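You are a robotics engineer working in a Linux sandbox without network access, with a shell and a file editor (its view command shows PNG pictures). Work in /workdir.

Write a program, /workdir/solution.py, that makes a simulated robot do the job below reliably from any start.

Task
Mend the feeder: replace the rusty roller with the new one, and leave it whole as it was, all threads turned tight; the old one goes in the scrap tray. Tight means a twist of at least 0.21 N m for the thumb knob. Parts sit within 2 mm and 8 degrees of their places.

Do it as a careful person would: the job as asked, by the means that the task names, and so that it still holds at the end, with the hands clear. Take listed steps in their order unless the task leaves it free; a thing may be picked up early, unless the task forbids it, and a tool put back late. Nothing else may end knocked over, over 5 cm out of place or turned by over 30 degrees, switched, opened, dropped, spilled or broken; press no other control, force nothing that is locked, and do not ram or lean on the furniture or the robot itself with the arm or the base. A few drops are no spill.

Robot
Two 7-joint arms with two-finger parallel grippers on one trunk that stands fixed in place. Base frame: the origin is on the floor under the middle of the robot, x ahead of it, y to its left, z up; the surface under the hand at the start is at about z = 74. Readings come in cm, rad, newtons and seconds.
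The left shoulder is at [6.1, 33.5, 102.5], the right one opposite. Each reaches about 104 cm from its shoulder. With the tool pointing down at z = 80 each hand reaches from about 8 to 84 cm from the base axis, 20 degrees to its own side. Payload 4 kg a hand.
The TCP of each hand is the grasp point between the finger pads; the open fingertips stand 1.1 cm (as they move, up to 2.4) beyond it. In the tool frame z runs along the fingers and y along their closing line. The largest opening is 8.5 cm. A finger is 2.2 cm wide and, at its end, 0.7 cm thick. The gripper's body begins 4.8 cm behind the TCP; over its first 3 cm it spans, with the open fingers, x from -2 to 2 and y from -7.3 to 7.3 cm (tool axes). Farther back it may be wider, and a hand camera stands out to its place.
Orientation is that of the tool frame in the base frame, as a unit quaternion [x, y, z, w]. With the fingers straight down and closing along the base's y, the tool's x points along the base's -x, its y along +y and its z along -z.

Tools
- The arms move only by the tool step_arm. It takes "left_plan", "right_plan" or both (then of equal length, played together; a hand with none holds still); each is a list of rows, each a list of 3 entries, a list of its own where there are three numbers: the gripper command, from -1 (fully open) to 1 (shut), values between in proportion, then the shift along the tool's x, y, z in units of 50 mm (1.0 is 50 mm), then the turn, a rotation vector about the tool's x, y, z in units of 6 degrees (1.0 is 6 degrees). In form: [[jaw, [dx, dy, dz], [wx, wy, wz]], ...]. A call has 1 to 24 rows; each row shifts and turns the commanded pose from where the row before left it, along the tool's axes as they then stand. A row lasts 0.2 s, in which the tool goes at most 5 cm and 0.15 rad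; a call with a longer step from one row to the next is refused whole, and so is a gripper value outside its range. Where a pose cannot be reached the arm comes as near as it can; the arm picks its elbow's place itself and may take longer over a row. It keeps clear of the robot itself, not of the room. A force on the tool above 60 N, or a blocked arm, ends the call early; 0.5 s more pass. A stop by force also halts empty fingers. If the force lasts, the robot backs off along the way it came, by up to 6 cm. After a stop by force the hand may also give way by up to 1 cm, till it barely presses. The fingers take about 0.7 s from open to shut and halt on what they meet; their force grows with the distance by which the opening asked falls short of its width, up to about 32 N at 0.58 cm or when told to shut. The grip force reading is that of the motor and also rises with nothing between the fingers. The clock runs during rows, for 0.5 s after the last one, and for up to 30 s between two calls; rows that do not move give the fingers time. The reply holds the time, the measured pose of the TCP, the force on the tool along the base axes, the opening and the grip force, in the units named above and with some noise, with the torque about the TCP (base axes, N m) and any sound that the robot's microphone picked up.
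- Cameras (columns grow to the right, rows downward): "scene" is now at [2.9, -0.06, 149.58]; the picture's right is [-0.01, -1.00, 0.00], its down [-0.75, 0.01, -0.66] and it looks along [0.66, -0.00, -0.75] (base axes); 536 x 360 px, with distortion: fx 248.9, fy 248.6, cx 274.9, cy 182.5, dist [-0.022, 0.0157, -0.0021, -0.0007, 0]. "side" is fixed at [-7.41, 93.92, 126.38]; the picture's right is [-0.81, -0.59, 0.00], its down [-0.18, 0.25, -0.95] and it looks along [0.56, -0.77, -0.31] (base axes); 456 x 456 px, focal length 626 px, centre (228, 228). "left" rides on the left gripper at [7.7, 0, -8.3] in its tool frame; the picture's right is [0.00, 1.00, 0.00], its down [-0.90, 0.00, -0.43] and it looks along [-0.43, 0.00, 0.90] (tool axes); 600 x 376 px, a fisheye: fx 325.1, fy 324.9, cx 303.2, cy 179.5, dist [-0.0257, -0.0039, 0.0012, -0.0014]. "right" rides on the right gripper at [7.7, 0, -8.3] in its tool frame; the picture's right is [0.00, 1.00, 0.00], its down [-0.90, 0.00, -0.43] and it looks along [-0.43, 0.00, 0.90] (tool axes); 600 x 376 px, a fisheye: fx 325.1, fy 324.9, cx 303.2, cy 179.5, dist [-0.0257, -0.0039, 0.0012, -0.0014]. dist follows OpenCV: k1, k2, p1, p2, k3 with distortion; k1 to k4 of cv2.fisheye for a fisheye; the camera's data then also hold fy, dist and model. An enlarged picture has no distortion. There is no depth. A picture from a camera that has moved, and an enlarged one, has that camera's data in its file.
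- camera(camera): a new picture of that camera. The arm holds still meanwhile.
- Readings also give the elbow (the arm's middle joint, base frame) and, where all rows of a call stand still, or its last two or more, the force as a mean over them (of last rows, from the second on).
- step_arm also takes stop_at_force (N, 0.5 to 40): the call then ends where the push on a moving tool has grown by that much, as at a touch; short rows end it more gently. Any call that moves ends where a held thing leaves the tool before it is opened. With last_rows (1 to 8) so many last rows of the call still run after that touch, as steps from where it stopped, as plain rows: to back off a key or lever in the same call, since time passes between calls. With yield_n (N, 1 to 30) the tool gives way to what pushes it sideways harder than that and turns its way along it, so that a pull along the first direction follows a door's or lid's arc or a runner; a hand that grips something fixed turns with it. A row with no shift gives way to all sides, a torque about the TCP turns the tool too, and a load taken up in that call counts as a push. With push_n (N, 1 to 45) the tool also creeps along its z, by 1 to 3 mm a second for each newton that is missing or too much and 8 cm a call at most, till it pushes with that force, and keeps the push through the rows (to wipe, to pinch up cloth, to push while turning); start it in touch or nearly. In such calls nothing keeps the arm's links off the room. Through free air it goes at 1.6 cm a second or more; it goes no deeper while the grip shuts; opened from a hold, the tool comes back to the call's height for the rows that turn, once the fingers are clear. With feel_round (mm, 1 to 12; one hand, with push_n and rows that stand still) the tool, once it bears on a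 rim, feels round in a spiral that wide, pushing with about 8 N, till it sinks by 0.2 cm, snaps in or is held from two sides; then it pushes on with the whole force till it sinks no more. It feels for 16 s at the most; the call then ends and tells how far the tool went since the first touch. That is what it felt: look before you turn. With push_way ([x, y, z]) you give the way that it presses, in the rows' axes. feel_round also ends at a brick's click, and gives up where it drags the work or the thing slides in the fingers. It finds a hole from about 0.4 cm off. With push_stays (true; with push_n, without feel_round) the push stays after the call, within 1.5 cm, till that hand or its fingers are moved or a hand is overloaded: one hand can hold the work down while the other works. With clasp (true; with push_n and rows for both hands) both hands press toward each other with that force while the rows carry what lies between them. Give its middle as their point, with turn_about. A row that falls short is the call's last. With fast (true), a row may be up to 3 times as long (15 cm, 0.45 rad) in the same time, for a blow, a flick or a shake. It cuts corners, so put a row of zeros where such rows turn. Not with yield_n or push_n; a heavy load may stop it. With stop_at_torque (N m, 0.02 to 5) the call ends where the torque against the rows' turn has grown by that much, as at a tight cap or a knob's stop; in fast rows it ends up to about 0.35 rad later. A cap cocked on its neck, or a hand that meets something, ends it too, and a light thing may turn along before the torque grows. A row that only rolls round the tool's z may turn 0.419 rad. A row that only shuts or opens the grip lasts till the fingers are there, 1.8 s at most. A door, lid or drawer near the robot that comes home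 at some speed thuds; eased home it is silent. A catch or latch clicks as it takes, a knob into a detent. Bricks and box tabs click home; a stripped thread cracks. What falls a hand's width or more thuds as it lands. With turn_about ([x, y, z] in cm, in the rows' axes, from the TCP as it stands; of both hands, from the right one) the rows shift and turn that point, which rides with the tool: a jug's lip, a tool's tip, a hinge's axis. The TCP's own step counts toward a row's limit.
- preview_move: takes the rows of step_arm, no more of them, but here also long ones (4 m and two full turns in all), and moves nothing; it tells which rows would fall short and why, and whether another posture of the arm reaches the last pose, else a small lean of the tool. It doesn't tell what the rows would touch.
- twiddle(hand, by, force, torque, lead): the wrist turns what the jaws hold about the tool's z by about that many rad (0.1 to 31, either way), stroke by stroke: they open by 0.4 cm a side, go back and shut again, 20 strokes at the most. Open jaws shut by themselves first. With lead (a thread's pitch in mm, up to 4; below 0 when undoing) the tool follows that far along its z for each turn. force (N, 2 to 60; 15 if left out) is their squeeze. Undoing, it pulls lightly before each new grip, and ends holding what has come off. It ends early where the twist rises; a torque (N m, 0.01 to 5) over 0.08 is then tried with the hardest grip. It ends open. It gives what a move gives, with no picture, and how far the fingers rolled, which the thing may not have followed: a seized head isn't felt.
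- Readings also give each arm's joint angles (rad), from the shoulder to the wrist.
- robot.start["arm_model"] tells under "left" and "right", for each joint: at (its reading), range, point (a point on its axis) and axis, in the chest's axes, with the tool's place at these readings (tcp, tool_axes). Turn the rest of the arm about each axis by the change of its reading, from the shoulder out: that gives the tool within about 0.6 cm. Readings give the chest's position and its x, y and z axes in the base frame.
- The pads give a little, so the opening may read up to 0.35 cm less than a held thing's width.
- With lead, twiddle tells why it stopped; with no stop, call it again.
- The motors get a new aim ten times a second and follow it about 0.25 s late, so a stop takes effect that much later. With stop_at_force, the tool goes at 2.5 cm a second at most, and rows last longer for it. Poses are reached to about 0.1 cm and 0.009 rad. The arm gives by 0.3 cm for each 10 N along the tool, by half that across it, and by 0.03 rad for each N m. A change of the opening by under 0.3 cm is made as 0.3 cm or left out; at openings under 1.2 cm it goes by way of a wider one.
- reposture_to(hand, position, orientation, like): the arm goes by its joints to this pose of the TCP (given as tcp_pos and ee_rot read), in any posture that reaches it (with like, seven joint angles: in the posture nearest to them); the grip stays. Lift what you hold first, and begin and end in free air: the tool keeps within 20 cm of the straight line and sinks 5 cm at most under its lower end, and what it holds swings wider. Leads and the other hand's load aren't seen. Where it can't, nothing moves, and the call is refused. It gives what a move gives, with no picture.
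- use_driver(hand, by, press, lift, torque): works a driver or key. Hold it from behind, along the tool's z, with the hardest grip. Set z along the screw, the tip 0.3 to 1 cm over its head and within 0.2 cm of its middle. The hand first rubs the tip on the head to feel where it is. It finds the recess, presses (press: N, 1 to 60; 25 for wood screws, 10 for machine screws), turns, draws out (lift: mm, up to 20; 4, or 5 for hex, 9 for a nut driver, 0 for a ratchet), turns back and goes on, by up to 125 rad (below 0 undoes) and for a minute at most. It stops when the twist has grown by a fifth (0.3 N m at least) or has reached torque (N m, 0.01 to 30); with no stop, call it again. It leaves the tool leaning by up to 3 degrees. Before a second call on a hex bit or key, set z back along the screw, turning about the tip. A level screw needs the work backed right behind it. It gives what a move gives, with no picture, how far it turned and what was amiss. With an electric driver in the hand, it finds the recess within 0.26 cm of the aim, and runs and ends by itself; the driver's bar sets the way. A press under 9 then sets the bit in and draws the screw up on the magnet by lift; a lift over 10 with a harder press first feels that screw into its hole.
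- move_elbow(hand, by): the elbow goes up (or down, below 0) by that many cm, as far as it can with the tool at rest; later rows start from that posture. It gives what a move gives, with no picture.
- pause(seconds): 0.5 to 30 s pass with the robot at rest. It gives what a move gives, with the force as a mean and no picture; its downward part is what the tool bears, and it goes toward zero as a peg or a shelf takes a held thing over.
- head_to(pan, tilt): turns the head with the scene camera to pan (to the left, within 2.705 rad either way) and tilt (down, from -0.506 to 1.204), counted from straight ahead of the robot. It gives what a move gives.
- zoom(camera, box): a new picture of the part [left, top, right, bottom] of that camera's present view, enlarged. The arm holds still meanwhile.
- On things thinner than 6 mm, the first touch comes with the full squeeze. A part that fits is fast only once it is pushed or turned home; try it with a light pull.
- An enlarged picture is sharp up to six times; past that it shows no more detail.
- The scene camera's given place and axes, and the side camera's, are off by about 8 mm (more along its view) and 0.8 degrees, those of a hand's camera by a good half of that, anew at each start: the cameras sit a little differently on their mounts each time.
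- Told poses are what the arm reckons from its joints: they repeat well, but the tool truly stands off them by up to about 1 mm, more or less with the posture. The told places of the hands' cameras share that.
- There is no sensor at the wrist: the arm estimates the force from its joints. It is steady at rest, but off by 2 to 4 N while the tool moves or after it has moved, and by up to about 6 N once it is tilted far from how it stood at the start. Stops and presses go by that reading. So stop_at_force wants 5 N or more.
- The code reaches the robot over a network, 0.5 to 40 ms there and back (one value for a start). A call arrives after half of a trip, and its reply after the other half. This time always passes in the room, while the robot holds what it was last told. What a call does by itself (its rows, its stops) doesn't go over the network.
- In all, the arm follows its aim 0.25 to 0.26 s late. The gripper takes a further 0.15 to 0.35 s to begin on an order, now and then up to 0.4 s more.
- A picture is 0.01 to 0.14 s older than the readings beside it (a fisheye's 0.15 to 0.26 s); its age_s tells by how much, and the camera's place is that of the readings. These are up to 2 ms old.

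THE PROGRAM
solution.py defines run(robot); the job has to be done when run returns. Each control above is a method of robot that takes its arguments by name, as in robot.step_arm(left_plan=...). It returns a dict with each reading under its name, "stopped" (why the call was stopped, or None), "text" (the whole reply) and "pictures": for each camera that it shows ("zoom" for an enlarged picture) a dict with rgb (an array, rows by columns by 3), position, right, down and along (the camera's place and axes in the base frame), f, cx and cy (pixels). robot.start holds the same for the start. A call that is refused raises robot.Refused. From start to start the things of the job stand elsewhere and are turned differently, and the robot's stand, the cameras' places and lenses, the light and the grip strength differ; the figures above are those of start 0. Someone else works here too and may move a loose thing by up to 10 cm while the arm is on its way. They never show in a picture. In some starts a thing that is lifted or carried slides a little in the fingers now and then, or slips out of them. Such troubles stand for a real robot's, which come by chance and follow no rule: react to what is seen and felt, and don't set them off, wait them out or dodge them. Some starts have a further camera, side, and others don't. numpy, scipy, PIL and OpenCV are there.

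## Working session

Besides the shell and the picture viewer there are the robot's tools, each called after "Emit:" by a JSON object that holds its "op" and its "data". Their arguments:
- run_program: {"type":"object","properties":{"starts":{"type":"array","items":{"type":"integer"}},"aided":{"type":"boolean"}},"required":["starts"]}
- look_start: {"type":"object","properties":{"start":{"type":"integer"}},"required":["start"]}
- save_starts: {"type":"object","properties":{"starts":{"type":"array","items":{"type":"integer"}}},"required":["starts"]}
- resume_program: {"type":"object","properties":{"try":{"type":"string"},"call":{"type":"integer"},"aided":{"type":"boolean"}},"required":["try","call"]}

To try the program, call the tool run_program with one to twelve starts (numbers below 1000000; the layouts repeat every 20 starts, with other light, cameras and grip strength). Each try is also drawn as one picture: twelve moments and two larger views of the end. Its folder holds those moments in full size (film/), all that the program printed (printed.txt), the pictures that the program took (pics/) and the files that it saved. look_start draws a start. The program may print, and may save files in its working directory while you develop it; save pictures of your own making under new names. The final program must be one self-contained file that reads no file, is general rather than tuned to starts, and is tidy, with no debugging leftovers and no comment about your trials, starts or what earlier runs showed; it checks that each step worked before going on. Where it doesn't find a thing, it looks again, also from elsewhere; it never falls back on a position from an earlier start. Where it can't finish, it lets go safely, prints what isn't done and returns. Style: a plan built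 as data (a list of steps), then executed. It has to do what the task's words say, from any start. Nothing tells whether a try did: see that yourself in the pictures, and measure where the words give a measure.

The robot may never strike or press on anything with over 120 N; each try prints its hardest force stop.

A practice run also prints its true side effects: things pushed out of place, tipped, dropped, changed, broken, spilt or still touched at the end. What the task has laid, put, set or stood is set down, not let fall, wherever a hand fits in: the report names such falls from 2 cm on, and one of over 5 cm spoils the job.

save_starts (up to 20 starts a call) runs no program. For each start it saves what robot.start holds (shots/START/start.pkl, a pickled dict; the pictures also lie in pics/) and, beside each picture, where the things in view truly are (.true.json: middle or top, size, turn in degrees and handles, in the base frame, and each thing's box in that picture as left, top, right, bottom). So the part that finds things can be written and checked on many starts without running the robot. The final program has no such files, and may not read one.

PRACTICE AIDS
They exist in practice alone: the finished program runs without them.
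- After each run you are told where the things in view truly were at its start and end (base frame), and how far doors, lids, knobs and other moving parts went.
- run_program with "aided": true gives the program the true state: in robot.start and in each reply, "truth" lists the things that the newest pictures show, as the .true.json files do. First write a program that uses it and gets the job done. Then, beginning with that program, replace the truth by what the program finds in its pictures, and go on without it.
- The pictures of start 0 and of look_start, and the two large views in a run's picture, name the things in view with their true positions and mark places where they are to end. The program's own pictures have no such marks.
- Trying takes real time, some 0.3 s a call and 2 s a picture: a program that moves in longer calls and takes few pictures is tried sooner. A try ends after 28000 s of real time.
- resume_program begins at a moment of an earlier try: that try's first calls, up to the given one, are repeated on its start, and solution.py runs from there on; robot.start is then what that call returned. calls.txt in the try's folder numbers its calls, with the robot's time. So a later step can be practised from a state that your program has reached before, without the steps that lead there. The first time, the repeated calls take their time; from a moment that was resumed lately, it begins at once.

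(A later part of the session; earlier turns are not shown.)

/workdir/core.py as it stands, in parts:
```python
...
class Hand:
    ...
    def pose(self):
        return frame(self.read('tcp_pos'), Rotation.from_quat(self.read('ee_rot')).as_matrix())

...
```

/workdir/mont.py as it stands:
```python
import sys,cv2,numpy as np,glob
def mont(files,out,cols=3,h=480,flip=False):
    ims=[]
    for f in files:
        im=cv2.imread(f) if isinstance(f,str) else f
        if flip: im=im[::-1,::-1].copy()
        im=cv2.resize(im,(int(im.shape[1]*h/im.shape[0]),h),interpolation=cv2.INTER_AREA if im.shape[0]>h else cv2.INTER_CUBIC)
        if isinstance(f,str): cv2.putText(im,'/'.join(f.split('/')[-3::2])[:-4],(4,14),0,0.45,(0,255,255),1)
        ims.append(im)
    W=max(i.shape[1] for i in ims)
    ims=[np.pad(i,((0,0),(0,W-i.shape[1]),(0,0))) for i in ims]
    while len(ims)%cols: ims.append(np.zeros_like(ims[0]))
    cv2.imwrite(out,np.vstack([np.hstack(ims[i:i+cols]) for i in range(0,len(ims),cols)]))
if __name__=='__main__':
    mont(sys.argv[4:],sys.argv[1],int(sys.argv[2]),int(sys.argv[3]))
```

```bash
cd /workdir && ls runs/017_start21/pics | tail -30; grep -B3 -A12 "slipped" runs/017_start25/log.txt | cut -c1-220; python3 mont.py v/a.png 3 520 runs/017_start21/fit_090_6.jpg runs/017_start21/pics/*088*.png runs/017_start21/film/*11*.png
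```

```text
086_zoom.json
086_zoom.png
088_zoom.json
088_zoom.png
091_zoom.json
091_zoom.png
094_zoom.json
094_zoom.png
100_zoom.json
100_zoom.png
105_zoom.json
105_zoom.png
107_zoom.json
107_zoom.png
110_zoom.json
110_zoom.png
112_zoom.json
112_zoom.png
116_zoom.json
116_zoom.png
118_zoom.json
118_zoom.png
120_zoom.json
120_zoom.png
122_zoom.json
122_zoom.png
125_zoom.json
125_zoom.png
128_zoom.json
128_zoom.png
     grip [-0.13  0.1   2.13] axis [14.5  0. ] yaw 31.2
     ERR rusty roller [-0.21 -0.04 -0.11] yaw 0.4 true [61.2, -16.0, 84.6] -90.0 tilt 0
86 356s step_ar l 15  [61.79 -2.49 86.62] yaw 135.6 [-10.4 -10.3] F [-0.7, 0.1, 1.0] w 0.0 g 32.3 tq -0.11 j7 0.4 el 16 stopped in row 6 (left hand): the held thing left the tool; the commanded pose is now the  
#####   the rusty roller has slipped out of the fingers
87 358s step_ar l 2  [61.78 -2.51 86.62] yaw 135.6 [-10.3 -10.3] F [-0.9, -0.2, 1.6] w 1.07 g 0.1 tq -0.11 j7 0.4 el 16  
     ERR scrap tray [-0.17 -0.04 -0.09] yaw 0.3 true [63.1, 10.0, 75.4] -90.0 tilt 0
88 362s step_ar l 20  [41.17 35.51 96.98] yaw 90.0 [0.1 0.1] F [-1.2, -0.4, 1.5] w 1.07 g 0.1 tq 0.0 j7 1.6 el 34  
89 zoom scene
     spots rusty roller [array([ 50.2, -14.5,  74.7]), array([72. , 37. , 74.7]), array([72. , 43. , 74.7])]
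90 366s step_ar r 14  [ 51.78 -16.88  84.7 ] yaw -56.9 [-0.1  0.1] F [1.4, -1.7, 1.0] w 3.49 g 0.1 tq 0.01 j7 1.6 el -29  
91 zoom right
     fit rust 6 q 0.75 [ 50.28 -14.68  74.65] yaw 37.0 tilt 0.0 0.1s
     ERR rusty roller [-0.02  0.12 -0.05] yaw -0.0 true [50.3, -14.8, 74.7] 127.0 tilt 0
92 368s step_ar r 8  [ 50.05 -14.36  81.22] yaw -53.2 [-11.8  -9. ] F [1.2, -1.7, 0.7] w 3.49 g 0.0 tq 0.0 j7 1.3 el -20  
93 370s step_ar r 2  [ 50.05 -14.36  81.22] yaw -53.2 [-11.7  -9. ] F [1.2, -1.7, 0.7] w 5.17 g 0.0 tq -0.01 j7 1.3 el -20  
94 zoom right
```

View /workdir/runs/017_start21/film.png

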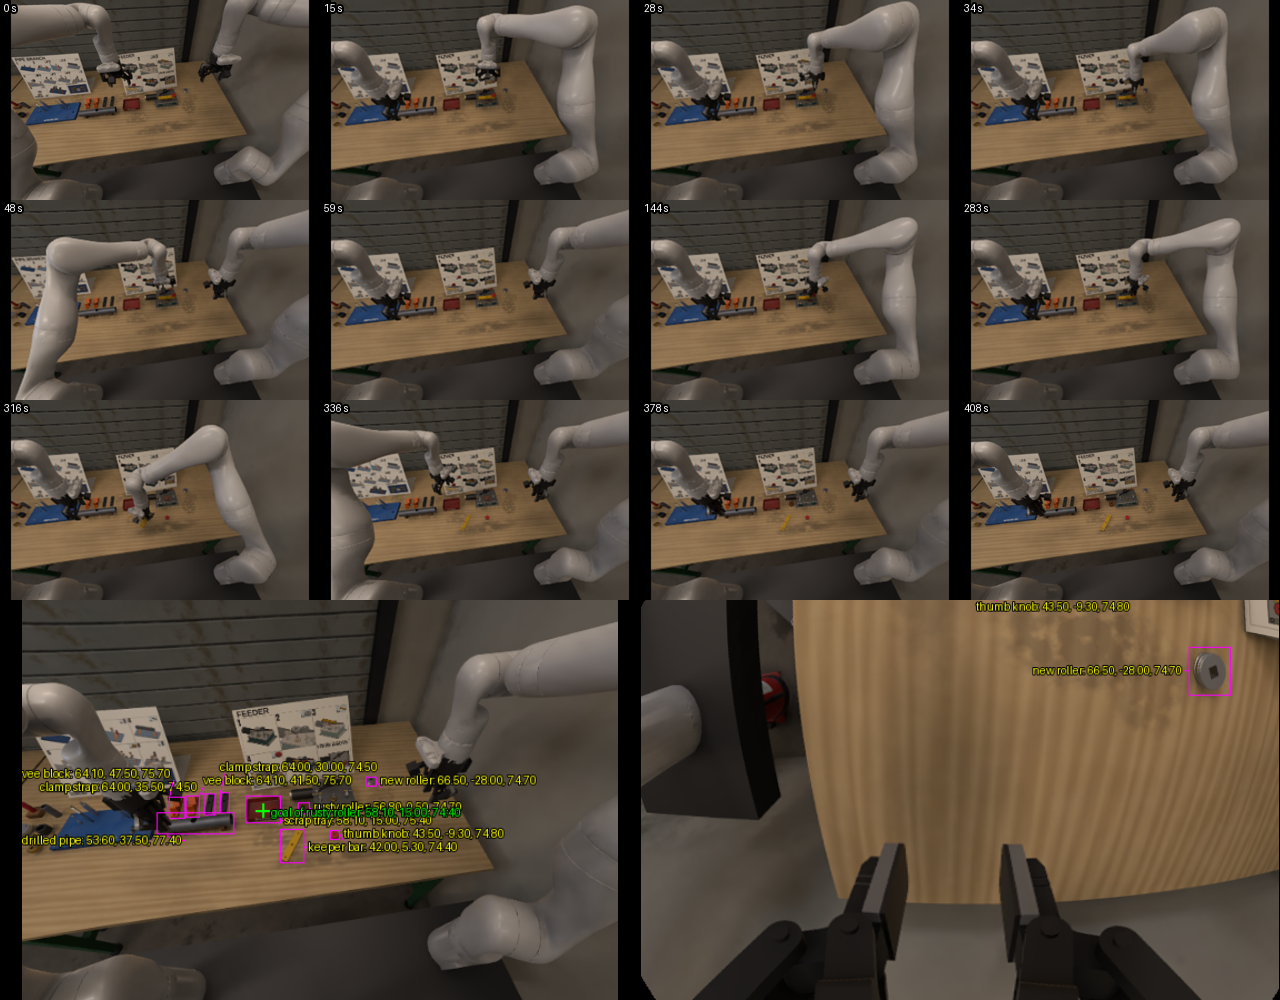

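```bash
cd /workdir && python3 mont.py v/a.png 3 520 runs/017_start21/fit_090_6.jpg runs/017_start21/pics/105_zoom.png runs/017_start25/fit_091_6.jpg; cat mont.py | head -20
```

```text
import sys,cv2,numpy as np,glob
def mont(files,out,cols=3,h=480,flip=False):
    ims=[]
    for f in files:
        im=cv2.imread(f) if isinstance(f,str) else f
        if flip: im=im[::-1,::-1].copy()
        im=cv2.resize(im,(int(im.shape[1]*h/im.shape[0]),h),interpolation=cv2.INTER_AREA if im.shape[0]>h else cv2.INTER_CUBIC)
        if isinstance(f,str): cv2.putText(im,'/'.join(f.split('/')[-3::2])[:-4],(4,14),0,0.45,(0,255,255),1)
        ims.append(im)
    W=max(i.shape[1] for i in ims)
    ims=[np.pad(i,((0,0),(0,W-i.shape[1]),(0,0))) for i in ims]
    while len(ims)%cols: ims.append(np.zeros_like(ims[0]))
    cv2.imwrite(out,np.vstack([np.hstack(ims[i:i+cols]) for i in range(0,len(ims),cols)]))
if __name__=='__main__':
    mont(sys.argv[4:],sys.argv[1],int(sys.argv[2]),int(sys.argv[3]))
```

View /workdir/v/a.png

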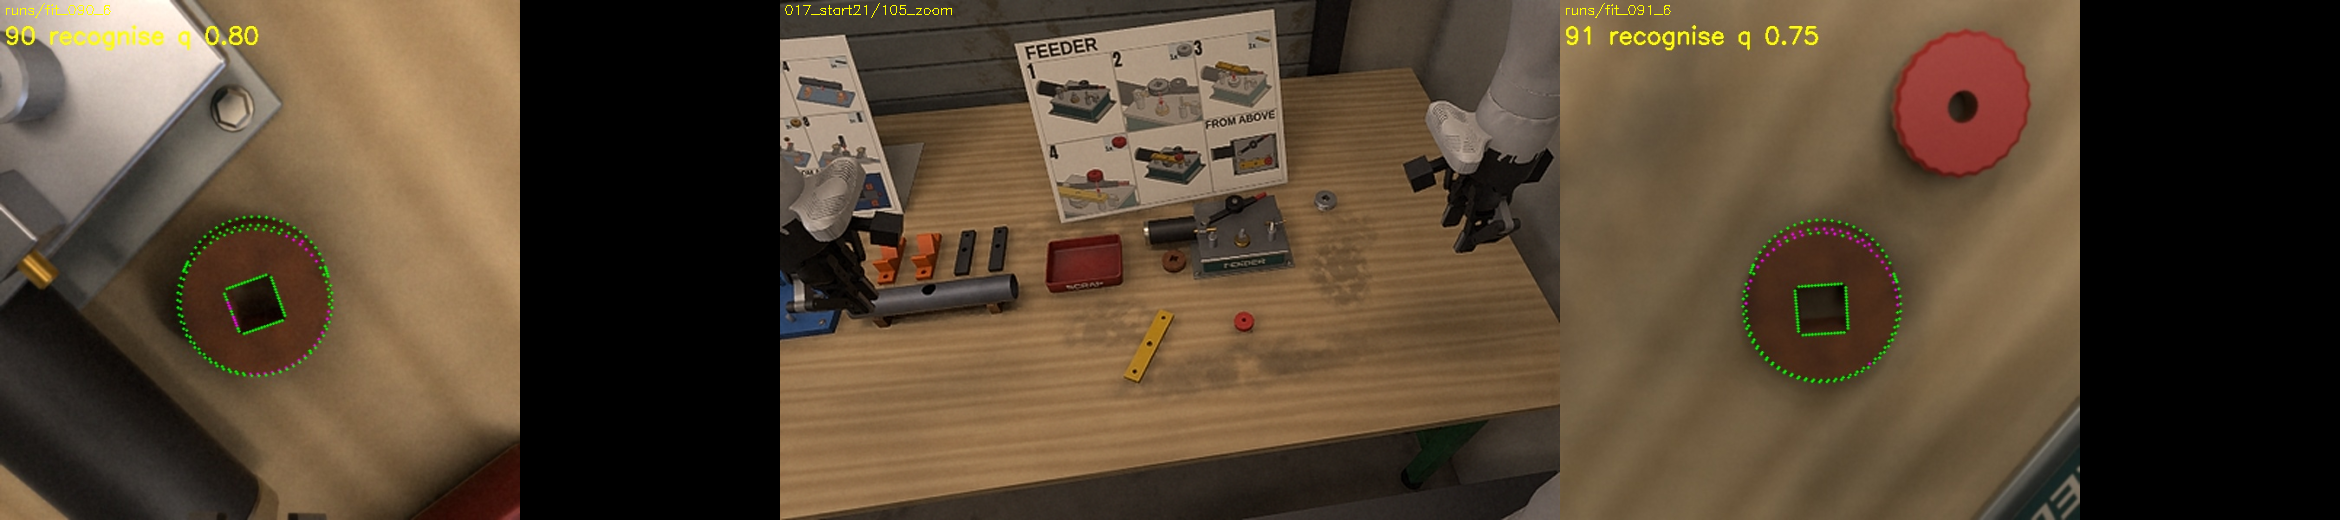

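Emit:
{"op": "run_program", "data": {"starts": [27,28,29,30,31,32,33,34,35,36,38,39], "aided": true}}

```text
start 27: the program ran to its end; ended at 689 s after 182 calls; force stops 0; side effects: none; picture: runs/018_start27/film.png
truly, at the start (base frame, cm): new roller middle [56.4, -27.4, 74.7], turned -23.0 degrees; keeper bar middle [61.3, -11.0, 81.3], turned -90.0 degrees; thumb knob middle [61.3, -15.8, 82.5], turned -90.0 degrees; rusty roller middle [61.3, -11.0, 80.1], turned -90.0 degrees; scrap tray top [63.1, 15.0, 74.4], turned -90.0 degrees; scrap tray middle [63.1, 15.0, 75.4], turned -90.0 degrees; drilled pipe middle [58.6, 37.5, 77.4], turned -90.0 degrees; clamp strap middle [69.0, 30.0, 74.5], turned -90.0 degrees
truly, at the end (base frame, cm): new roller middle [61.3, -11.0, 80.1], turned -90.0 degrees; keeper bar middle [61.3, -11.0, 81.3], turned -90.0 degrees; thumb knob middle [61.3, -15.8, 82.5], turned -96.0 degrees; rusty roller middle [63.0, 15.0, 75.1], turned -166.0 degrees; scrap tray top [63.1, 15.0, 74.4], turned -90.0 degrees; drilled pipe middle [58.6, 37.5, 77.4], turned -90.0 degrees; clamp strap middle [69.0, 35.5, 74.5], turned -90.0 degrees; vee block middle [69.1, 41.5, 75.7], turned -90.0 degrees; clamp strap middle [69.0, 30.0, 74.5], turned -90.0 degrees; scrap tray middle [63.1, 15.0, 75.4], turned -90.0 degrees; vee block middle [69.1, 47.5, 75.7], turned -90.0 degrees
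   0     0s find the feeder
  29    60s unscrew the knob
  44   291s put the knob aside
  52   303s put the bar aside
  69   327s see how the shaft is turned
  71   331s put the rusty roller in the scrap tray
  93   367s put the new roller on the shaft
 115   403s put the bar back
 131   431s put the knob back and turn it tight
 179   682s twist 0.50
 181   684s take the hands away
 182   688s The feeder is mended.
 182   688s elbow min -38.72 real 545 s

start 28: the program ran to its end; ended at 739 s after 275 calls; force stops 0; side effects: none; picture: runs/018_start28/film.png
truly, at the start (base frame, cm): new roller middle [74.3, -32.6, 74.7], turned -162.0 degrees; keeper bar middle [66.3, -11.0, 81.3], turned -90.0 degrees; thumb knob middle [66.3, -15.8, 82.5], turned -90.0 degrees; rusty roller middle [66.3, -11.0, 80.1], turned -90.0 degrees; scrap tray top [68.1, 15.0, 74.4], turned -90.0 degrees; scrap tray middle [68.1, 15.0, 75.4], turned -90.0 degrees
truly, at the end (base frame, cm): new roller middle [74.3, -32.6, 74.7], turned -162.0 degrees; keeper bar middle [50.9, -17.7, 74.4], turned -59.0 degrees; thumb knob middle [55.4, -3.9, 74.8], turned -52.0 degrees; rusty roller middle [66.3, -10.8, 81.3], turned -105.0 degrees; scrap tray top [68.1, 15.0, 74.4], turned -90.0 degrees; drilled pipe middle [63.6, 37.6, 77.4], turned -90.0 degrees; clamp strap middle [74.0, 35.5, 74.5], turned -90.0 degrees; vee block middle [74.1, 41.5, 75.7], turned -90.0 degrees; clamp strap middle [74.0, 30.0, 74.5], turned -90.0 degrees; scrap tray middle [68.1, 15.0, 75.4], turned -90.0 degrees; vee block middle [74.1, 47.5, 75.7], turned -90.0 degrees
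   0     0s find the feeder
  28    61s unscrew the knob
  39   287s put the knob aside
  47   299s put the bar aside
  64   323s see how the shaft is turned
  66   326s put the rusty roller in the scrap tray
  78   348s   the rusty roller has slipped out of the fingers
 119   431s   the rusty roller was not found
 156   504s   the rusty roller was not found
 193   576s   the rusty roller was not found
 233   653s   the rusty roller was not found
 274   736s   the rusty roller was not found
 275   739s Not done: put the rusty roller in the scrap tray; put the new roller on the shaft; put the bar back; put the knob back and turn it tight; take the hands away
 275   739s elbow min -37.59 real 513 s

start 29: the program ran to its end; ended at 333 s after 77 calls; force stops 0; side effects: wd bar is still touched; picture: runs/018_start29/film.png
truly, at the start (base frame, cm): new roller middle [34.2, -17.9, 74.7], turned -55.0 degrees; keeper bar middle [51.3, -11.0, 81.3], turned -90.0 degrees; thumb knob middle [51.3, -15.8, 82.5], turned -90.0 degrees; rusty roller middle [51.3, -11.0, 80.1], turned -90.0 degrees; scrap tray top [53.1, 15.0, 74.4], turned -90.0 degrees; scrap tray middle [53.1, 15.0, 75.4], turned -90.0 degrees; drilled pipe middle [48.6, 37.5, 77.4], turned -90.0 degrees; clamp strap middle [59.0, 30.0, 74.5], turned -90.0 degrees; clamp strap middle [59.0, 35.5, 74.5], turned -90.0 degrees; vee block middle [59.1, 41.5, 75.7], turned -90.0 degrees; leaflet middle [79.0, 1.2, 87.3], turned -106.0 degrees
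truly, at the end (base frame, cm): new roller middle [34.2, -17.9, 74.7], turned -55.0 degrees; keeper bar middle [45.5, -2.6, 86.2], turned -65.0 degrees; thumb knob middle [39.3, -6.0, 74.8], turned -43.0 degrees; rusty roller middle [51.3, -11.0, 80.1], turned -90.0 degrees; scrap tray top [53.1, 15.0, 74.4], turned -90.0 degrees; drilled pipe middle [48.6, 37.5, 77.4], turned -90.0 degrees; scrap tray middle [53.1, 15.0, 75.4], turned -90.0 degrees; clamp strap middle [59.0, 35.5, 74.5], turned -90.0 degrees; vee block middle [59.1, 41.5, 75.7], turned -90.0 degrees; clamp strap middle [59.0, 30.0, 74.5], turned -90.0 degrees; vee block middle [59.1, 47.5, 75.7], turned -90.0 degrees; leaflet middle [79.0, 1.2, 87.3], turned -106.0 degrees
   0     0s find the feeder
  32    60s unscrew the knob
  48   292s put the knob aside
  57   307s put the bar aside
  68   323s   the right arm did not get there: out of reach
  70   326s   the right arm did not get there: out of reach
  71   327s   the right arm did not get there: out of reach
  72   328s   the right arm did not get there: out of reach
  73   329s   the right arm did not get there: out of reach
  74   330s   the right arm did not get there: out of reach
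  75   331s   the right arm did not get there: out of reach
  76   332s   the right arm did not get there: out of reach
  77   333s   the right arm did not get there: out of reach
  77   333s Not done: put the bar aside; see how the shaft is turned; put the rusty roller in the scrap tray; put the new roller on the shaft; put the bar back; put the knob back and turn it tight; take the hands away
  77   333s elbow min -46.21 real 258 s

start 30: the program ran to its end; ended at 705 s after 192 calls; force stops 0; side effects: none; picture: runs/018_start30/film.png
truly, at the start (base frame, cm): new roller middle [67.0, -14.7, 74.7], turned -165.0 degrees; keeper bar middle [56.3, -1.0, 81.3], turned -90.0 degrees; thumb knob middle [56.3, -5.8, 82.5], turned -90.0 degrees; rusty roller middle [56.3, -1.0, 80.1], turned -90.0 degrees; scrap tray top [46.5, 0.5, 74.4], turned -109.0 degrees; scrap tray middle [46.5, 0.5, 75.4], turned -109.0 degrees
truly, at the end (base frame, cm): new roller middle [56.3, -1.0, 80.1], turned 179.0 degrees; keeper bar middle [56.3, -0.9, 81.3], turned -90.0 degrees; thumb knob middle [56.3, -5.8, 82.5], turned -54.0 degrees; rusty roller middle [46.7, 0.5, 75.1], turned -166.0 degrees; scrap tray top [46.5, 0.5, 74.4], turned -109.0 degrees; drilled pipe middle [53.6, 47.5, 77.4], turned -90.0 degrees; clamp strap middle [64.0, 40.0, 74.5], turned -90.0 degrees; clamp strap middle [64.0, 45.5, 74.5], turned -90.0 degrees; vee block middle [64.1, 51.5, 75.7], turned -90.0 degrees; vee block middle [64.1, 57.5, 75.7], turned -90.0 degrees; scrap tray middle [46.5, 0.5, 75.4], turned -109.0 degrees
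   0     0s find the feeder
  28    56s unscrew the knob
  41   286s put the knob aside
  49   298s put the bar aside
  66   323s see how the shaft is turned
  68   328s put the rusty roller in the scrap tray
  90   362s put the new roller on the shaft
 104   385s   the new roller has slipped out of the fingers
 127   423s put the bar back
 143   451s put the knob back and turn it tight
 189   698s twist 0.50
 191   700s take the hands away
 192   705s The feeder is mended.
 192   705s elbow min -37.69 real 540 s

start 31: the program ran to its end; ended at 694 s after 185 calls; force stops 0; side effects: none; picture: runs/018_start31/film.png
truly, at the start (base frame, cm): new roller middle [56.0, -27.0, 74.7], turned 155.0 degrees; keeper bar middle [51.3, -1.0, 81.3], turned -90.0 degrees; thumb knob middle [51.3, -5.8, 82.5], turned -90.0 degrees; rusty roller middle [51.3, -1.0, 80.1], turned -90.0 degrees; scrap tray top [53.1, 25.0, 74.4], turned -90.0 degrees; scrap tray middle [53.1, 25.0, 75.4], turned -90.0 degrees; leaflet middle [75.0, -2.5, 87.3], turned -89.0 degrees
truly, at the end (base frame, cm): new roller middle [51.3, -1.0, 80.1], turned 90.0 degrees; keeper bar middle [51.3, -0.9, 81.3], turned -90.0 degrees; thumb knob middle [51.3, -5.8, 82.5], turned -90.0 degrees; rusty roller middle [53.3, 25.0, 75.1], turned -119.0 degrees; scrap tray top [53.1, 25.0, 74.4], turned -90.0 degrees; drilled pipe middle [48.6, 47.5, 77.4], turned -90.0 degrees; scrap tray middle [53.1, 25.0, 75.4], turned -90.0 degrees; clamp strap middle [59.0, 40.0, 74.5], turned -90.0 degrees; clamp strap middle [59.0, 45.5, 74.5], turned -90.0 degrees; vee block middle [59.1, 51.5, 75.7], turned -90.0 degrees; vee block middle [59.1, 57.5, 75.7], turned -90.0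 degrees
   0     0s find the feeder
  28    55s unscrew the knob
  39   285s put the knob aside
  47   298s put the bar aside
  64   323s see how the shaft is turned
  66   326s put the rusty roller in the scrap tray
  88   359s put the new roller on the shaft
 116   406s put the bar back
 132   434s put the knob back and turn it tight
 182   688s twist 0.39
 184   690s take the hands away
 185   694s The feeder is mended.
 185   694s elbow min -39.4 real 557 s

start 32: the program ran to its end; ended at 688 s after 187 calls; force stops 0; side effects: none; picture: runs/018_start32/film.png
truly, at the start (base frame, cm): new roller middle [48.1, -22.6, 74.7], turned -118.0 degrees; keeper bar middle [51.3, -1.0, 81.3], turned -90.0 degrees; thumb knob middle [51.3, -5.8, 82.5], turned -90.0 degrees; rusty roller middle [51.3, -1.0, 80.1], turned -90.0 degrees; scrap tray top [53.1, 25.0, 74.4], turned -90.0 degrees; scrap tray middle [53.1, 25.0, 75.4], turned -90.0 degrees; leaflet middle [74.0, 6.4, 87.3], turned -91.0 degrees; clamp strap middle [59.0, 40.0, 74.5], turned -90.0 degrees; drilled pipe middle [48.6, 47.5, 77.4], turned -90.0 degrees; clamp strap middle [59.0, 45.5, 74.5], turned -90.0 degrees; vee block middle [59.1, 51.5, 75.7], turned -90.0 degrees
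truly, at the end (base frame, cm): new roller middle [51.3, -1.0, 80.1], turned 180.0 degrees; keeper bar middle [51.3, -0.9, 81.3], turned -90.0 degrees; thumb knob middle [51.3, -5.8, 82.5], turned -62.0 degrees; rusty roller middle [53.1, 25.0, 75.1], turned -120.0 degrees; scrap tray top [53.1, 25.0, 74.4], turned -90.0 degrees; drilled pipe middle [48.6, 47.5, 77.4], turned -90.0 degrees; scrap tray middle [53.1, 25.0, 75.4], turned -90.0 degrees; clamp strap middle [59.0, 40.0, 74.5], turned -90.0 degrees; clamp strap middle [59.0, 45.5, 74.5], turned -90.0 degrees; vee block middle [59.1, 51.5, 75.7], turned -90.0 degrees; vee block middle [59.1, 57.5, 75.7], turned -90.0 degrees
   0     0s find the feeder
  28    55s unscrew the knob
  40   284s put the knob aside
  48   296s put the bar aside
  65   320s see how the shaft is turned
  67   323s put the rusty roller in the scrap tray
  89   356s put the new roller on the shaft
  99   371s   the fingers have missed the new roller
 122   407s put the bar back
 138   434s put the knob back and turn it tight
 184   682s twist 0.41
 186   684s take the hands away
 187   688s The feeder is mended.
 187   688s elbow min -37.29 real 540 s

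start 33: the program ran to its end; ended at 718 s after 193 calls; force stops 0; side effects: none; picture: runs/018_start33/film.png
truly, at the start (base frame, cm): new roller middle [43.3, -20.4, 74.7], turned -73.0 degrees; keeper bar middle [56.3, -6.0, 81.3], turned -90.0 degrees; thumb knob middle [56.3, -10.8, 82.5], turned -90.0 degrees; rusty roller middle [56.3, -6.0, 80.1], turned -90.0 degrees; scrap tray top [58.1, 20.0, 74.4], turned -90.0 degrees; scrap tray middle [58.1, 20.0, 75.4], turned -90.0 degrees; drilled pipe middle [53.6, 42.5, 77.4], turned -90.0 degrees; clamp strap middle [64.0, 35.0, 74.5], turned -90.0 degrees; clamp strap middle [64.0, 40.5, 74.5], turned -90.0 degrees; vee block middle [64.1, 46.5, 75.7], turned -90.0 degrees; leaflet middle [83.1, 7.3, 87.3], turned -98.0 degrees; vee block middle [64.1, 52.5, 75.7], turned -90.0 degrees
truly, at the end (base frame, cm): new roller middle [56.3, -6.0, 80.1], turned -90.0 degrees; keeper bar middle [56.3, -5.9, 81.3], turned -90.0 degrees; thumb knob middle [56.3, -10.8, 82.5], turned -140.0 degrees; rusty roller middle [58.3, 20.0, 75.1], turned -120.0 degrees; scrap tray top [58.1, 20.0, 74.4], turned -90.0 degrees; drilled pipe middle [53.6, 42.5, 77.4], turned -90.0 degrees; scrap tray middle [58.1, 20.0, 75.4], turned -90.0 degrees; clamp strap middle [64.0, 35.0, 74.5], turned -90.0 degrees; clamp strap middle [64.0, 40.5, 74.5], turned -90.0 degrees; vee block middle [64.1, 46.5, 75.7], turned -90.0 degrees; vee block middle [64.1, 52.5, 75.7], turned -90.0 degrees
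   0     0s find the feeder
  28    56s unscrew the knob
  39   289s put the knob aside
  47   302s put the bar aside
  64   327s see how the shaft is turned
  66   331s put the rusty roller in the scrap tray
  88   365s put the new roller on the shaft
  92   372s   the new roller cannot be gripped as it lies
 121   422s put the bar back
 137   450s put the knob back and turn it tight
 190   712s twist 0.54
 192   714s take the hands away
 193   718s The feeder is mended.
 193   718s elbow min -36.92 real 566 s

start 34: the program ran to its end; ended at 331 s after 75 calls; force stops 0; side effects: wd bar is still touched; picture: runs/018_start34/film.png
truly, at the start (base frame, cm): new roller middle [55.0, -30.6, 74.7], turned -58.0 degrees; keeper bar middle [56.3, -16.0, 81.3], turned -90.0 degrees; thumb knob middle [56.3, -20.8, 82.5], turned -90.0 degrees; rusty roller middle [56.3, -16.0, 80.1], turned -90.0 degrees; scrap tray top [58.1, 10.0, 74.4], turned -90.0 degrees; scrap tray middle [58.1, 10.0, 75.4], turned -90.0 degrees; drilled pipe middle [53.6, 32.5, 77.4], turned -90.0 degrees; clamp strap middle [64.0, 25.0, 74.5], turned -90.0 degrees; clamp strap middle [64.0, 30.5, 74.5], turned -90.0 degrees
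truly, at the end (base frame, cm): new roller middle [55.0, -30.6, 74.7], turned -58.0 degrees; keeper bar middle [46.8, -2.9, 84.6], turned -53.0 degrees; thumb knob middle [45.3, -9.1, 74.8], turned -58.0 degrees; rusty roller middle [56.3, -16.0, 80.1], turned -90.0 degrees; scrap tray top [58.1, 10.0, 74.4], turned -90.0 degrees; scrap tray middle [58.1, 10.0, 75.4], turned -90.0 degrees; drilled pipe middle [53.6, 32.5, 77.4], turned -90.0 degrees; vee block middle [64.1, 36.5, 75.7], turned -90.0 degrees; clamp strap middle [64.0, 30.5, 74.5], turned -90.0 degrees; vee block middle [64.1, 42.5, 75.7], turned -90.0 degrees; clamp strap middle [64.0, 25.0, 74.5], turned -90.0 degrees; leaflet middle [89.6, -4.9, 87.3], turned -88.0 degrees
   0     0s find the feeder
  34    64s unscrew the knob
  46   292s put the knob aside
  55   306s put the bar aside
  66   322s   the right arm did not get there: out of reach
  68   324s   the right arm did not get there: out of reach
  69   325s   the right arm did not get there: out of reach
  70   326s   the right arm did not get there: out of reach
  71   327s   the right arm did not get there: out of reach
  72   328s   the right arm did not get there: out of reach
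  73   329s   the right arm did not get there: out of reach
  74   330s   the right arm did not get there: out of reach
  75   331s   the right arm did not get there: out of reach
  75   331s Not done: put the bar aside; see how the shaft is turned; put the rusty roller in the scrap tray; put the new roller on the shaft; put the bar back; put the knob back and turn it tight; take the hands away
  75   331s elbow min -49.21 real 249 s

start 35: the program ran to its end; ended at 691 s after 181 calls; force stops 0; side effects: none; picture: runs/018_start35/film.png
truly, at the start (base frame, cm): new roller middle [39.0, -6.4, 74.7], turned 109.0 degrees; keeper bar middle [51.3, -11.0, 81.3], turned -90.0 degrees; thumb knob middle [51.3, -15.8, 82.5], turned -90.0 degrees; rusty roller middle [51.3, -11.0, 80.1], turned -90.0 degrees; scrap tray top [53.1, 15.0, 74.4], turned -90.0 degrees; scrap tray middle [53.1, 15.0, 75.4], turned -90.0 degrees; drilled pipe middle [48.6, 37.5, 77.4], turned -90.0 degrees; clamp strap middle [59.0, 30.0, 74.5], turned -90.0 degrees; clamp strap middle [59.0, 35.5, 74.5], turned -90.0 degrees; vee block middle [59.1, 41.5, 75.7], turned -90.0 degrees
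truly, at the end (base frame, cm): new roller middle [51.3, -11.0, 80.1], turned -1.0 degrees; keeper bar middle [51.3, -11.0, 81.3], turned -90.0 degrees; thumb knob middle [51.3, -15.8, 82.5], turned -103.0 degrees; rusty roller middle [53.1, 15.0, 75.1], turned -136.0 degrees; scrap tray top [53.1, 15.0, 74.4], turned -90.0 degrees; drilled pipe middle [48.6, 37.5, 77.4], turned -90.0 degrees; clamp strap middle [59.0, 35.5, 74.5], turned -90.0 degrees; vee block middle [59.1, 41.5, 75.7], turned -90.0 degrees; clamp strap middle [59.0, 30.0, 74.5], turned -90.0 degrees; vee block middle [59.1, 47.5, 75.7], turned -90.0 degrees; scrap tray middle [53.1, 15.0, 75.4], turned -90.0 degrees; leaflet middle [75.3, -15.1, 87.3], turned -75.0 degrees
   0     0s find the feeder
  28    57s unscrew the knob
  40   283s put the knob aside
  49   297s put the bar aside
  66   322s see how the shaft is turned
  69   326s put the rusty roller in the scrap tray
  91   360s put the new roller on the shaft
 113   403s put the bar back
 130   432s put the knob back and turn it tight
 178   684s twist 0.48
 180   686s take the hands away
 181   691s The feeder is mended.
 181   691s elbow min -41.39 real 552 s

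start 36: the program ran to its end; ended at 679 s after 176 calls; force stops 0; side effects: none; picture: runs/018_start36/film.png
truly, at the start (base frame, cm): new roller middle [60.4, -8.4, 74.7], turned -15.0 degrees; keeper bar middle [66.3, -11.0, 81.3], turned -90.0 degrees; thumb knob middle [66.3, -15.8, 82.5], turned -90.0 degrees; rusty roller middle [66.3, -11.0, 80.1], turned -90.0 degrees; scrap tray top [68.1, 15.0, 74.4], turned -90.0 degrees; scrap tray middle [68.1, 15.0, 75.4], turned -90.0 degrees; drilled pipe middle [63.6, 37.5, 77.4], turned -90.0 degrees; clamp strap middle [74.0, 30.0, 74.5], turned -90.0 degrees; clamp strap middle [74.0, 35.5, 74.5], turned -90.0 degrees; vee block middle [74.1, 41.5, 75.7], turned -90.0 degrees
truly, at the end (base frame, cm): new roller middle [66.3, -11.0, 80.1], turned -90.0 degrees; keeper bar middle [66.3, -11.0, 81.3], turned -90.0 degrees; thumb knob middle [66.3, -15.8, 82.5], turned -68.0 degrees; rusty roller middle [68.3, 15.0, 75.1], turned -45.0 degrees; scrap tray top [68.1, 15.0, 74.4], turned -90.0 degrees; drilled pipe middle [63.6, 37.5, 77.4], turned -90.0 degrees; clamp strap middle [74.0, 35.5, 74.5], turned -90.0 degrees; vee block middle [74.1, 41.5, 75.7], turned -90.0 degrees; clamp strap middle [74.0, 30.0, 74.5], turned -90.0 degrees; scrap tray middle [68.1, 15.0, 75.4], turned -90.0 degrees; vee block middle [74.1, 47.5, 75.7], turned -90.0 degrees
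   0     0s find the feeder
  29    59s unscrew the knob
  40   283s put the knob aside
  48   295s put the bar aside
  65   320s see how the shaft is turned
  67   324s put the rusty roller in the scrap tray
  89   359s put the new roller on the shaft
 110   395s put the bar back
 127   423s put the knob back and turn it tight
 173   672s twist 0.43
 175   674s take the hands away
 176   679s The feeder is mended.
 176   679s elbow min -37.69 real 535 s

start 38: the program ran to its end; ended at 680 s after 178 calls; force stops 0; side effects: none; picture: runs/018_start38/film.png
truly, at the start (base frame, cm): new roller middle [77.4, -9.3, 74.7], turned 59.0 degrees; keeper bar middle [61.3, -1.0, 81.3], turned -90.0 degrees; thumb knob middle [61.3, -5.8, 82.5], turned -90.0 degrees; rusty roller middle [61.3, -1.0, 80.1], turned -90.0 degrees; scrap tray top [63.1, 25.0, 74.4], turned -90.0 degrees; scrap tray middle [63.1, 25.0, 75.4], turned -90.0 degrees; drilled pipe middle [58.6, 47.5, 77.4], turned -90.0 degrees; clamp strap middle [69.0, 40.0, 74.5], turned -90.0 degrees; clamp strap middle [69.0, 45.5, 74.5], turned -90.0 degrees; vee block middle [69.1, 51.5, 75.7], turned -90.0 degrees
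truly, at the end (base frame, cm): new roller middle [61.3, -1.0, 80.1], turned 91.0 degrees; keeper bar middle [61.3, -0.9, 81.3], turned -90.0 degrees; thumb knob middle [61.3, -5.8, 82.5], turned -84.0 degrees; rusty roller middle [63.1, 25.0, 75.1], turned -120.0 degrees; scrap tray top [63.1, 25.0, 74.4], turned -90.0 degrees; drilled pipe middle [58.6, 47.5, 77.4], turned -90.0 degrees; scrap tray middle [63.1, 25.0, 75.4], turned -90.0 degrees; clamp strap middle [69.0, 40.0, 74.5], turned -90.0 degrees; clamp strap middle [69.0, 45.5, 74.5], turned -90.0 degrees; vee block middle [69.1, 51.5, 75.7], turned -90.0 degrees; vee block middle [69.1, 57.5, 75.7], turned -90.0 degrees
   0     0s find the feeder
  28    56s unscrew the knob
  40   283s put the knob aside
  48   295s put the bar aside
  65   319s see how the shaft is turned
  67   323s put the rusty roller in the scrap tray
  89   357s put the new roller on the shaft
 113   396s put the bar back
 129   423s put the knob back and turn it tight
 175   673s twist 0.38
 177   675s take the hands away
 178   680s The feeder is mended.
 178   680s elbow min -36.5 real 518 s

start 39: the program ran to its end; ended at 749 s after 211 calls; force stops 0; side effects: none; picture: runs/018_start39/film.png
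truly, at the start (base frame, cm): new roller middle [75.2, -19.7, 74.7], turned 57.0 degrees; keeper bar middle [61.3, -1.0, 81.3], turned -90.0 degrees; thumb knob middle [61.3, -5.8, 82.5], turned -90.0 degrees; rusty roller middle [61.3, -1.0, 80.1], turned -90.0 degrees; scrap tray top [63.1, 25.0, 74.4], turned -90.0 degrees; scrap tray middle [63.1, 25.0, 75.4], turned -90.0 degrees; drilled pipe middle [58.6, 47.5, 77.4], turned -90.0 degrees; clamp strap middle [69.0, 40.0, 74.5], turned -90.0 degrees; clamp strap middle [69.0, 45.5, 74.5], turned -90.0 degrees
truly, at the end (base frame, cm): new roller middle [61.3, -1.0, 80.1], turned 92.0 degrees; keeper bar middle [61.3, -1.0, 81.3], turned -90.0 degrees; thumb knob middle [61.3, -5.8, 82.5], turned -89.0 degrees; rusty roller middle [63.2, 25.0, 75.1], turned -135.0 degrees; scrap tray top [63.1, 25.0, 74.4], turned -90.0 degrees; drilled pipe middle [58.6, 47.5, 77.4], turned -90.0 degrees; scrap tray middle [63.1, 25.0, 75.4], turned -90.0 degrees; clamp strap middle [69.0, 40.0, 74.5], turned -90.0 degrees; clamp strap middle [69.0, 45.5, 74.5], turned -90.0 degrees; vee block middle [69.1, 51.5, 75.7], turned -90.0 degrees; vee block middle [69.1, 57.5, 75.7], turned -90.0 degrees
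   0     0s find the feeder
  29    59s unscrew the knob
  42   289s put the knob aside
  50   301s put the bar aside
  67   325s see how the shaft is turned
  69   329s put the rusty roller in the scrap tray
  91   364s put the new roller on the shaft
 116   409s put the bar back
 126   424s   the bar has slipped out of the fingers
 140   452s   the bar has slipped out of the fingers
 161   490s put the knob back and turn it tight
 208   742s twist 0.49
 210   744s take the hands away
 211   749s The feeder is mended.
 211   749s elbow min -38.1 real 571 s
```

```bash
cd /workdir && cat > lg.sh <<'EOF'
#!/bin/sh
# lg.sh run_dir from to
awk -v a=$2 -v b=$3 '/^[0-9]+ /{n=$1} n>=a && n<=b' runs/$1/log.txt | sed 's/step_ar //; s/; the commanded pose.*//; s/{.stop_at_force.: \([0-9]*\)}/sf\1/; s/ g [0-9.]* tq [-0-9.]*//' | cut -c1-${4:-170}
EOF
chmod +x lg.sh; echo 29; ./lg.sh 018_start29 40 71; echo 34; ./lg.sh 018_start34 54 67; echo 28; ./lg.sh 018_start28 72 84
```

```text
29
40 72s r 2  [ 51.24 -15.7   84.46] yaw -89.6 [ 0.2 -0.3] F [-1.2, 1.0, -1.0] w 4.08 j7 0.7 el -37  
41 73s r 2  [ 51.21 -15.79  84.44] yaw -89.7 [-0.3  0.3] F [-1.1, 1.6, -1.0] w 4.08 j7 0.7 el -37  
42 150s twiddle r 0 {'by': -25, 'lead': -1.0, 'force': 20, 'torque': 0.6} [ 51.32 -15.71  84.73] yaw 50.4 [-0.4  0.1] F [-1.6, 1.5, -1.2] w 4.48 j7 2.7 el -46  ['fingers 
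43 220s twiddle r 0 {'by': -25, 'lead': -1.0, 'force': 20, 'torque': 0.6} [ 51.32 -15.7   84.93] yaw 50.4 [-0.2 -0.5] F [-0.2, 0.1, -1.1] w 4.48 j7 2.7 el -46  ['fingers 
44 288s twiddle r 0 {'by': -25, 'lead': -1.0, 'force': 20, 'torque': 0.6} [ 51.32 -15.77  85.61] yaw 50.2 [-0.5 -0.2] F [-0.9, -0.9, -1.6] w 3.0 j7 2.7 el -46 it has come
45 289s r 1  [ 51.32 -15.77  85.6 ] yaw 50.2 [-0.4 -0.2] F [-1.0, -0.9, -1.6] w 3.0 j7 2.7 el -46  
46 290s r 4  [ 51.3  -15.7   87.02] yaw 50.2 [-0.5 -0.2] F [-1.4, -0.2, -2.3] w 3.0 j7 2.7 el -46  
47 292s r 7  [ 51.3  -15.75  90.17] yaw 50.2 [-0.4 -0.2] F [-0.1, 1.4, -1.8] w 3.0 j7 2.7 el -46  
48 zoom right
     fit red 1 q 0.79 [ 51.22 -15.77  88.21] yaw -89.1 tilt 0.4 0.0s
     grip [0.06 0.06 1.96] axis [ 0.  -0.1] yaw -40.8
     ERR knob [-0.08  0.03  0.01] yaw -0.1 true [51.3, -15.8, 88.2] 49.0 tilt 1
##### put the knob aside
49 294s move_el r 0 {'by': 15} [ 51.32 -15.72  90.07] yaw 50.2 [-0.4 -0.3] F [-0.8, -0.4, -0.1] w 3.0 j7 3.1 el -40  
50 299s r 17  [39.23 -6.15 81.3 ] yaw -40.5 [-0.   0.3] F [-1.1, -0.9, -2.1] w 3.0 j7 0.8 el -35  
51 zoom right
     fit red 1 q 0.81 [39.14 -6.17 79.35] yaw -179.0 tilt 0.3 0.0s
     grip [ 0.05 -0.07  1.95] axis [0.2 0.1] yaw -41.5
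     ERR knob [-0.06  0.03  0.05] yaw -0.0 true [39.2, -6.2, 79.3] -42.0 tilt 1
52 300s r 2  [39.28 -5.97 79.78] yaw -41.4 [ 0.5 -0.1] F [-0.6, 1.3, -1.4] w 3.0 j7 0.7 el -35  
53 302s r 7 sf8 [39.33 -6.02 77.05] yaw -41.5 [-0.1 -0.1] F [-1.4, 0.1, -0.5] w 3.0 j7 0.7 el -35  
54 304s r 8 sf5 [39.34 -6.04 76.77] yaw -41.5 [ 0.3 -0.1] F [-1.2, 0.0, 0.5] w 3.0 j7 0.7 el -35 stopped in row 8 (right hand): the force on the tool changed by as much a
55 305s r 2  [39.34 -6.04 76.77] yaw -41.5 [ 0.3 -0.1] F [-1.1, 0.1, 0.2] w 4.08 j7 0.7 el -35  
56 307s r 8  [39.37 -6.07 81.3 ] yaw -41.5 [ 0.3 -0.1] F [-1.5, -0.7, -1.9] w 4.08 j7 0.7 el -36  
57 zoom right
     fit red 1 q 0.72 [39.25 -5.97 74.85] yaw 179.6 tilt 0.2 0.0s
     ERR knob [-0.05  0.03  0.05] yaw -0.4 true [39.3, -6.0, 74.8] -43.0 tilt 0
##### put the bar aside
     ERR bar [-0.08  0.04 -0.  ] yaw 0.2 true [51.3, -11.0, 81.3] -90.0 tilt 0
58 310s r 12  [ 51.22 -10.97  87.92] yaw -89.8 [0.2 0.3] F [-1.1, 0.3, -1.7] w 4.08 j7 0.4 el -40  
59 312s r 2  [ 51.22 -10.97  87.92] yaw -89.8 [0.2 0.3] F [-1.1, 0.2, -1.7] w 3.48 j7 0.4 el -40  
60 zoom right
     fit yellow 3 q 0.83 [ 51.24 -10.97  81.28] yaw -89.8 tilt 0.5 0.1s
     ERR bar [-0.06  0.03 -0.02] yaw 0.2 true [51.3, -11.0, 81.3] -90.0 tilt 0
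61 313s r 3  [ 51.28 -10.97  85.62] yaw -89.8 [ 0.  -0.2] F [-1.7, -0.2, 0.1] w 3.48 j7 0.4 el -40  
62 315s r 7 sf8 [ 51.2  -10.94  83.43] yaw -89.9 [ 0.5 -0.3] F [-0.4, -0.1, 1.3] w 3.48 j7 0.3 el -40  
63 316s r 2  [ 51.27 -10.94  83.44] yaw -89.8 [ 0.6 -0.4] F [0.8, -0.8, 0.0] w 2.4 j7 0.3 el -40  
64 318s r 6  [ 51.24 -10.98  85.71] yaw -89.9 [ 0.6 -0.2] F [-1.0, 1.4, -3.3] w 2.4 j7 0.3 el -40  
65 320s r 6  [ 51.19 -10.98  88.02] yaw -89.9 [ 0.5 -0.3] F [-1.4, 1.2, -2.9] w 2.4 j7 0.4 el -40  
66 zoom right
     fit yellow 1 q 0.88 [ 51.15 -11.03  85.85] yaw -89.8 tilt 0.2 0.0s
     grip [-0.07 -0.06  2.16] axis [0.3 0.2] yaw 179.9
     ERR bar [-0.05 -0.03 -0.05] yaw 0.2 true [51.2, -11.0, 85.9] -90.0 tilt 0
67 321s move_el r 0 {'by': 15} [ 51.21 -10.97  88.04] yaw -89.8 [ 0.5 -0.3] F [0.1, 1.1, -1.6] w 2.4 j7 0.7 el -34  ['right hand out of reach, approached as far as the ar
68 323s r 14  [45.5  -3.08 85.25] yaw -66.2 [ 1.1 -0.3] F [-0.5, -0.2, -1.7] w 2.4 j7 0.4 el -35  ['right hand out of reach, approached as far as the arm can: row 5 (row 
#####   the right arm did not get there: out of reach
69 325s r 6  [45.6  -3.11 88.83] yaw -66.2 [ 1.1 -0.3] F [-1.9, 0.4, -4.5] w 2.4 j7 0.5 el -35  
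70 326s r 11  [45.52 -2.96 88.66] yaw -65.7 [ 1.1 -0.3] F [-0.1, -0.4, -3.2] w 2.4 j7 0.5 el -35  ['right hand out of reach, approached as far as the arm can: row 2 (row 
#####   the right arm did not get there: out of reach
71 327s r 11  [45.51 -2.95 88.62] yaw -65.6 [ 1.1 -0.3] F [-1.1, 0.1, -3.8] w 2.4 j7 0.5 el -35  ['right hand out of reach, approached as far as the arm can: row 2 (row 2
#####   the right arm did not get there: out of reach
34
54 306s r 8  [45.35 -9.21 81.35] yaw -50.2 [-0.2 -0.4] F [0.3, -0.3, 0.4] w 4.16 j7 0.9 el -36  
55 zoom right
     fit red 1 q 0.76 [45.21 -9.22 74.83] yaw -179.8 tilt 0.1 0.0s
     ERR knob [-0.09 -0.12  0.03] yaw 0.2 true [45.3, -9.1, 74.8] -58.0 tilt 0
##### put the bar aside
     ERR bar [-0.03 -0.06 -0.03] yaw 0.2 true [56.3, -16.0, 81.3] -90.0 tilt 0
56 309s r 11  [ 56.2  -16.18  88.03] yaw -89.8 [-0.   0.2] F [-1.0, -0.3, -0.3] w 4.16 j7 0.7 el -39  
57 310s r 2  [ 56.2  -16.18  88.03] yaw -89.8 [-0.   0.2] F [-1.0, -0.4, -0.3] w 3.56 j7 0.7 el -39  
58 zoom right
     fit yellow 3 q 0.89 [ 56.26 -16.1   81.27] yaw -89.8 tilt 0.1 0.1s
     ERR bar [-0.04 -0.1  -0.03] yaw 0.2 true [56.3, -16.0, 81.3] -90.0 tilt 0
59 311s r 3  [ 56.25 -16.07  85.59] yaw -89.8 [-0.   0.2] F [-0.4, 0.6, 1.8] w 3.56 j7 0.7 el -39  
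60 313s r 7 sf8 [ 56.31 -16.08  83.5 ] yaw -89.9 [0.1 0.1] F [-0.6, -0.5, 0.4] w 3.56 j7 0.7 el -39  
61 315s r 2  [ 56.27 -16.15  83.54] yaw -89.8 [ 0.  -0.2] F [-0.5, -1.6, 2.7] w 2.41 j7 0.7 el -39  
62 316s r 6  [ 56.25 -16.11  85.74] yaw -89.8 [ 0.  -0.2] F [-0.6, 0.1, -1.3] w 2.41 j7 0.7 el -39  
63 318s r 6  [ 56.28 -16.1   88.04] yaw -89.8 [ 0.  -0.2] F [-0.8, -0.7, -0.9] w 2.41 j7 0.7 el -39  
64 zoom right
     fit yellow 1 q 0.92 [ 56.22 -16.04  85.72] yaw -89.8 tilt 0.1 0.0s
     grip [ 0.06 -0.07  2.32] axis [-0.1  0.2] yaw 179.9
     ERR bar [-0.08 -0.14 -0.08] yaw 0.2 true [56.3, -15.9, 85.8] -90.0 tilt 0
65 319s move_el r 0 {'by': 15} [ 56.27 -16.06  88.05] yaw -89.8 [ 0.1 -0.2] F [-1.8, 0.5, -0.8] w 2.41 j7 0.9 el -35  ['right hand out of reach, approached as far as the 
66 322s r 14  [47.14 -3.49 83.83] yaw -53.3 [ 0.4 -0.1] F [-0.6, -0.1, -0.9] w 2.41 j7 0.7 el -35  ['right hand out of reach, approached as far as the arm can: row 7 (row
#####   the right arm did not get there: out of reach
67 323s r 6  [47.14 -3.5  87.36] yaw -53.3 [ 0.4 -0.1] F [0.0, -0.1, -1.1] w 2.41 j7 0.7 el -35  
28
72 340s l 2  [ 66.17 -10.5   86.82] yaw 104.3 [-21.6  -5.4] F [-0.7, 0.8, -0.7] w 5.12 j7 0.9 el 17  
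73 zoom left
     fit rust 3 q 0.84 [ 66.4  -11.05  79.95] yaw -89.8 tilt 0.9 0.1s
     ERR rusty roller [ 0.1  -0.05 -0.15] yaw 0.2 true [66.3, -11.0, 80.1] -90.0 tilt 0
74 341s l 3  [ 66.29 -10.36  84.23] yaw 105.3 [-22.5  -5.9] F [-1.2, -0.8, 0.1] w 5.12 j7 0.9 el 17  
75 343s l 7 sf8 [ 66.19 -10.42  81.97] yaw 105.3 [-22.5  -5.9] F [-0.6, -1.4, 1.7] w 5.12 j7 0.9 el 17  
76 345s l 2  [ 66.11 -10.44  82.02] yaw 105.2 [-22.5  -6. ] F [-4.2, -0.3, 0.5] w 3.96 j7 0.9 el 17  
77 347s l 6  [ 66.24 -10.47  84.36] yaw 105.2 [-22.6  -6.1] F [-1.6, -0.8, -2.4] w 3.96 j7 0.9 el 17  
78 348s l 6  [ 66.17 -10.47  86.5 ] yaw 105.2 [-22.6  -6.1] F [-0.8, -0.5, -0.6] w 2.88 j7 0.9 el 17 stopped in row 6 (left hand): the held thing left the tool
#####   the rusty roller has slipped out of the fingers
79 350s l 2  [ 66.17 -10.47  86.49] yaw 105.2 [-22.6  -6.1] F [-0.9, -0.5, -0.6] w 3.96 j7 0.9 el 17  
80 352s l 6  [ 66.17 -10.42  90.05] yaw 105.2 [-22.6  -6.2] F [-1.4, -0.3, -1.0] w 3.96 j7 0.9 el 18  
     ERR scrap tray [ 0.16 -0.1  -0.08] yaw 0.3 true [68.1, 15.0, 75.4] -90.0 tilt 0
81 357s l 23  [41.13 35.49 97.05] yaw 90.2 [-0.2 -0. ] F [-0.2, -1.4, 0.0] w 3.96 j7 1.6 el 34  
82 zoom scene
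     spots rusty roller [array([ 67.2, -11. ,  80.3]), array([78.8, 42.8, 74.7]), array([79. , 48.8, 74.7]), array([71.5, 42.2, 74.7])]
83 361s r 17  [ 67.4  -13.77  90.29] yaw -59.5 [ 2.7 -7. ] F [1.1, -0.1, 0.4] w 3.48 j7 1.6 el -30  
84 zoom right
```

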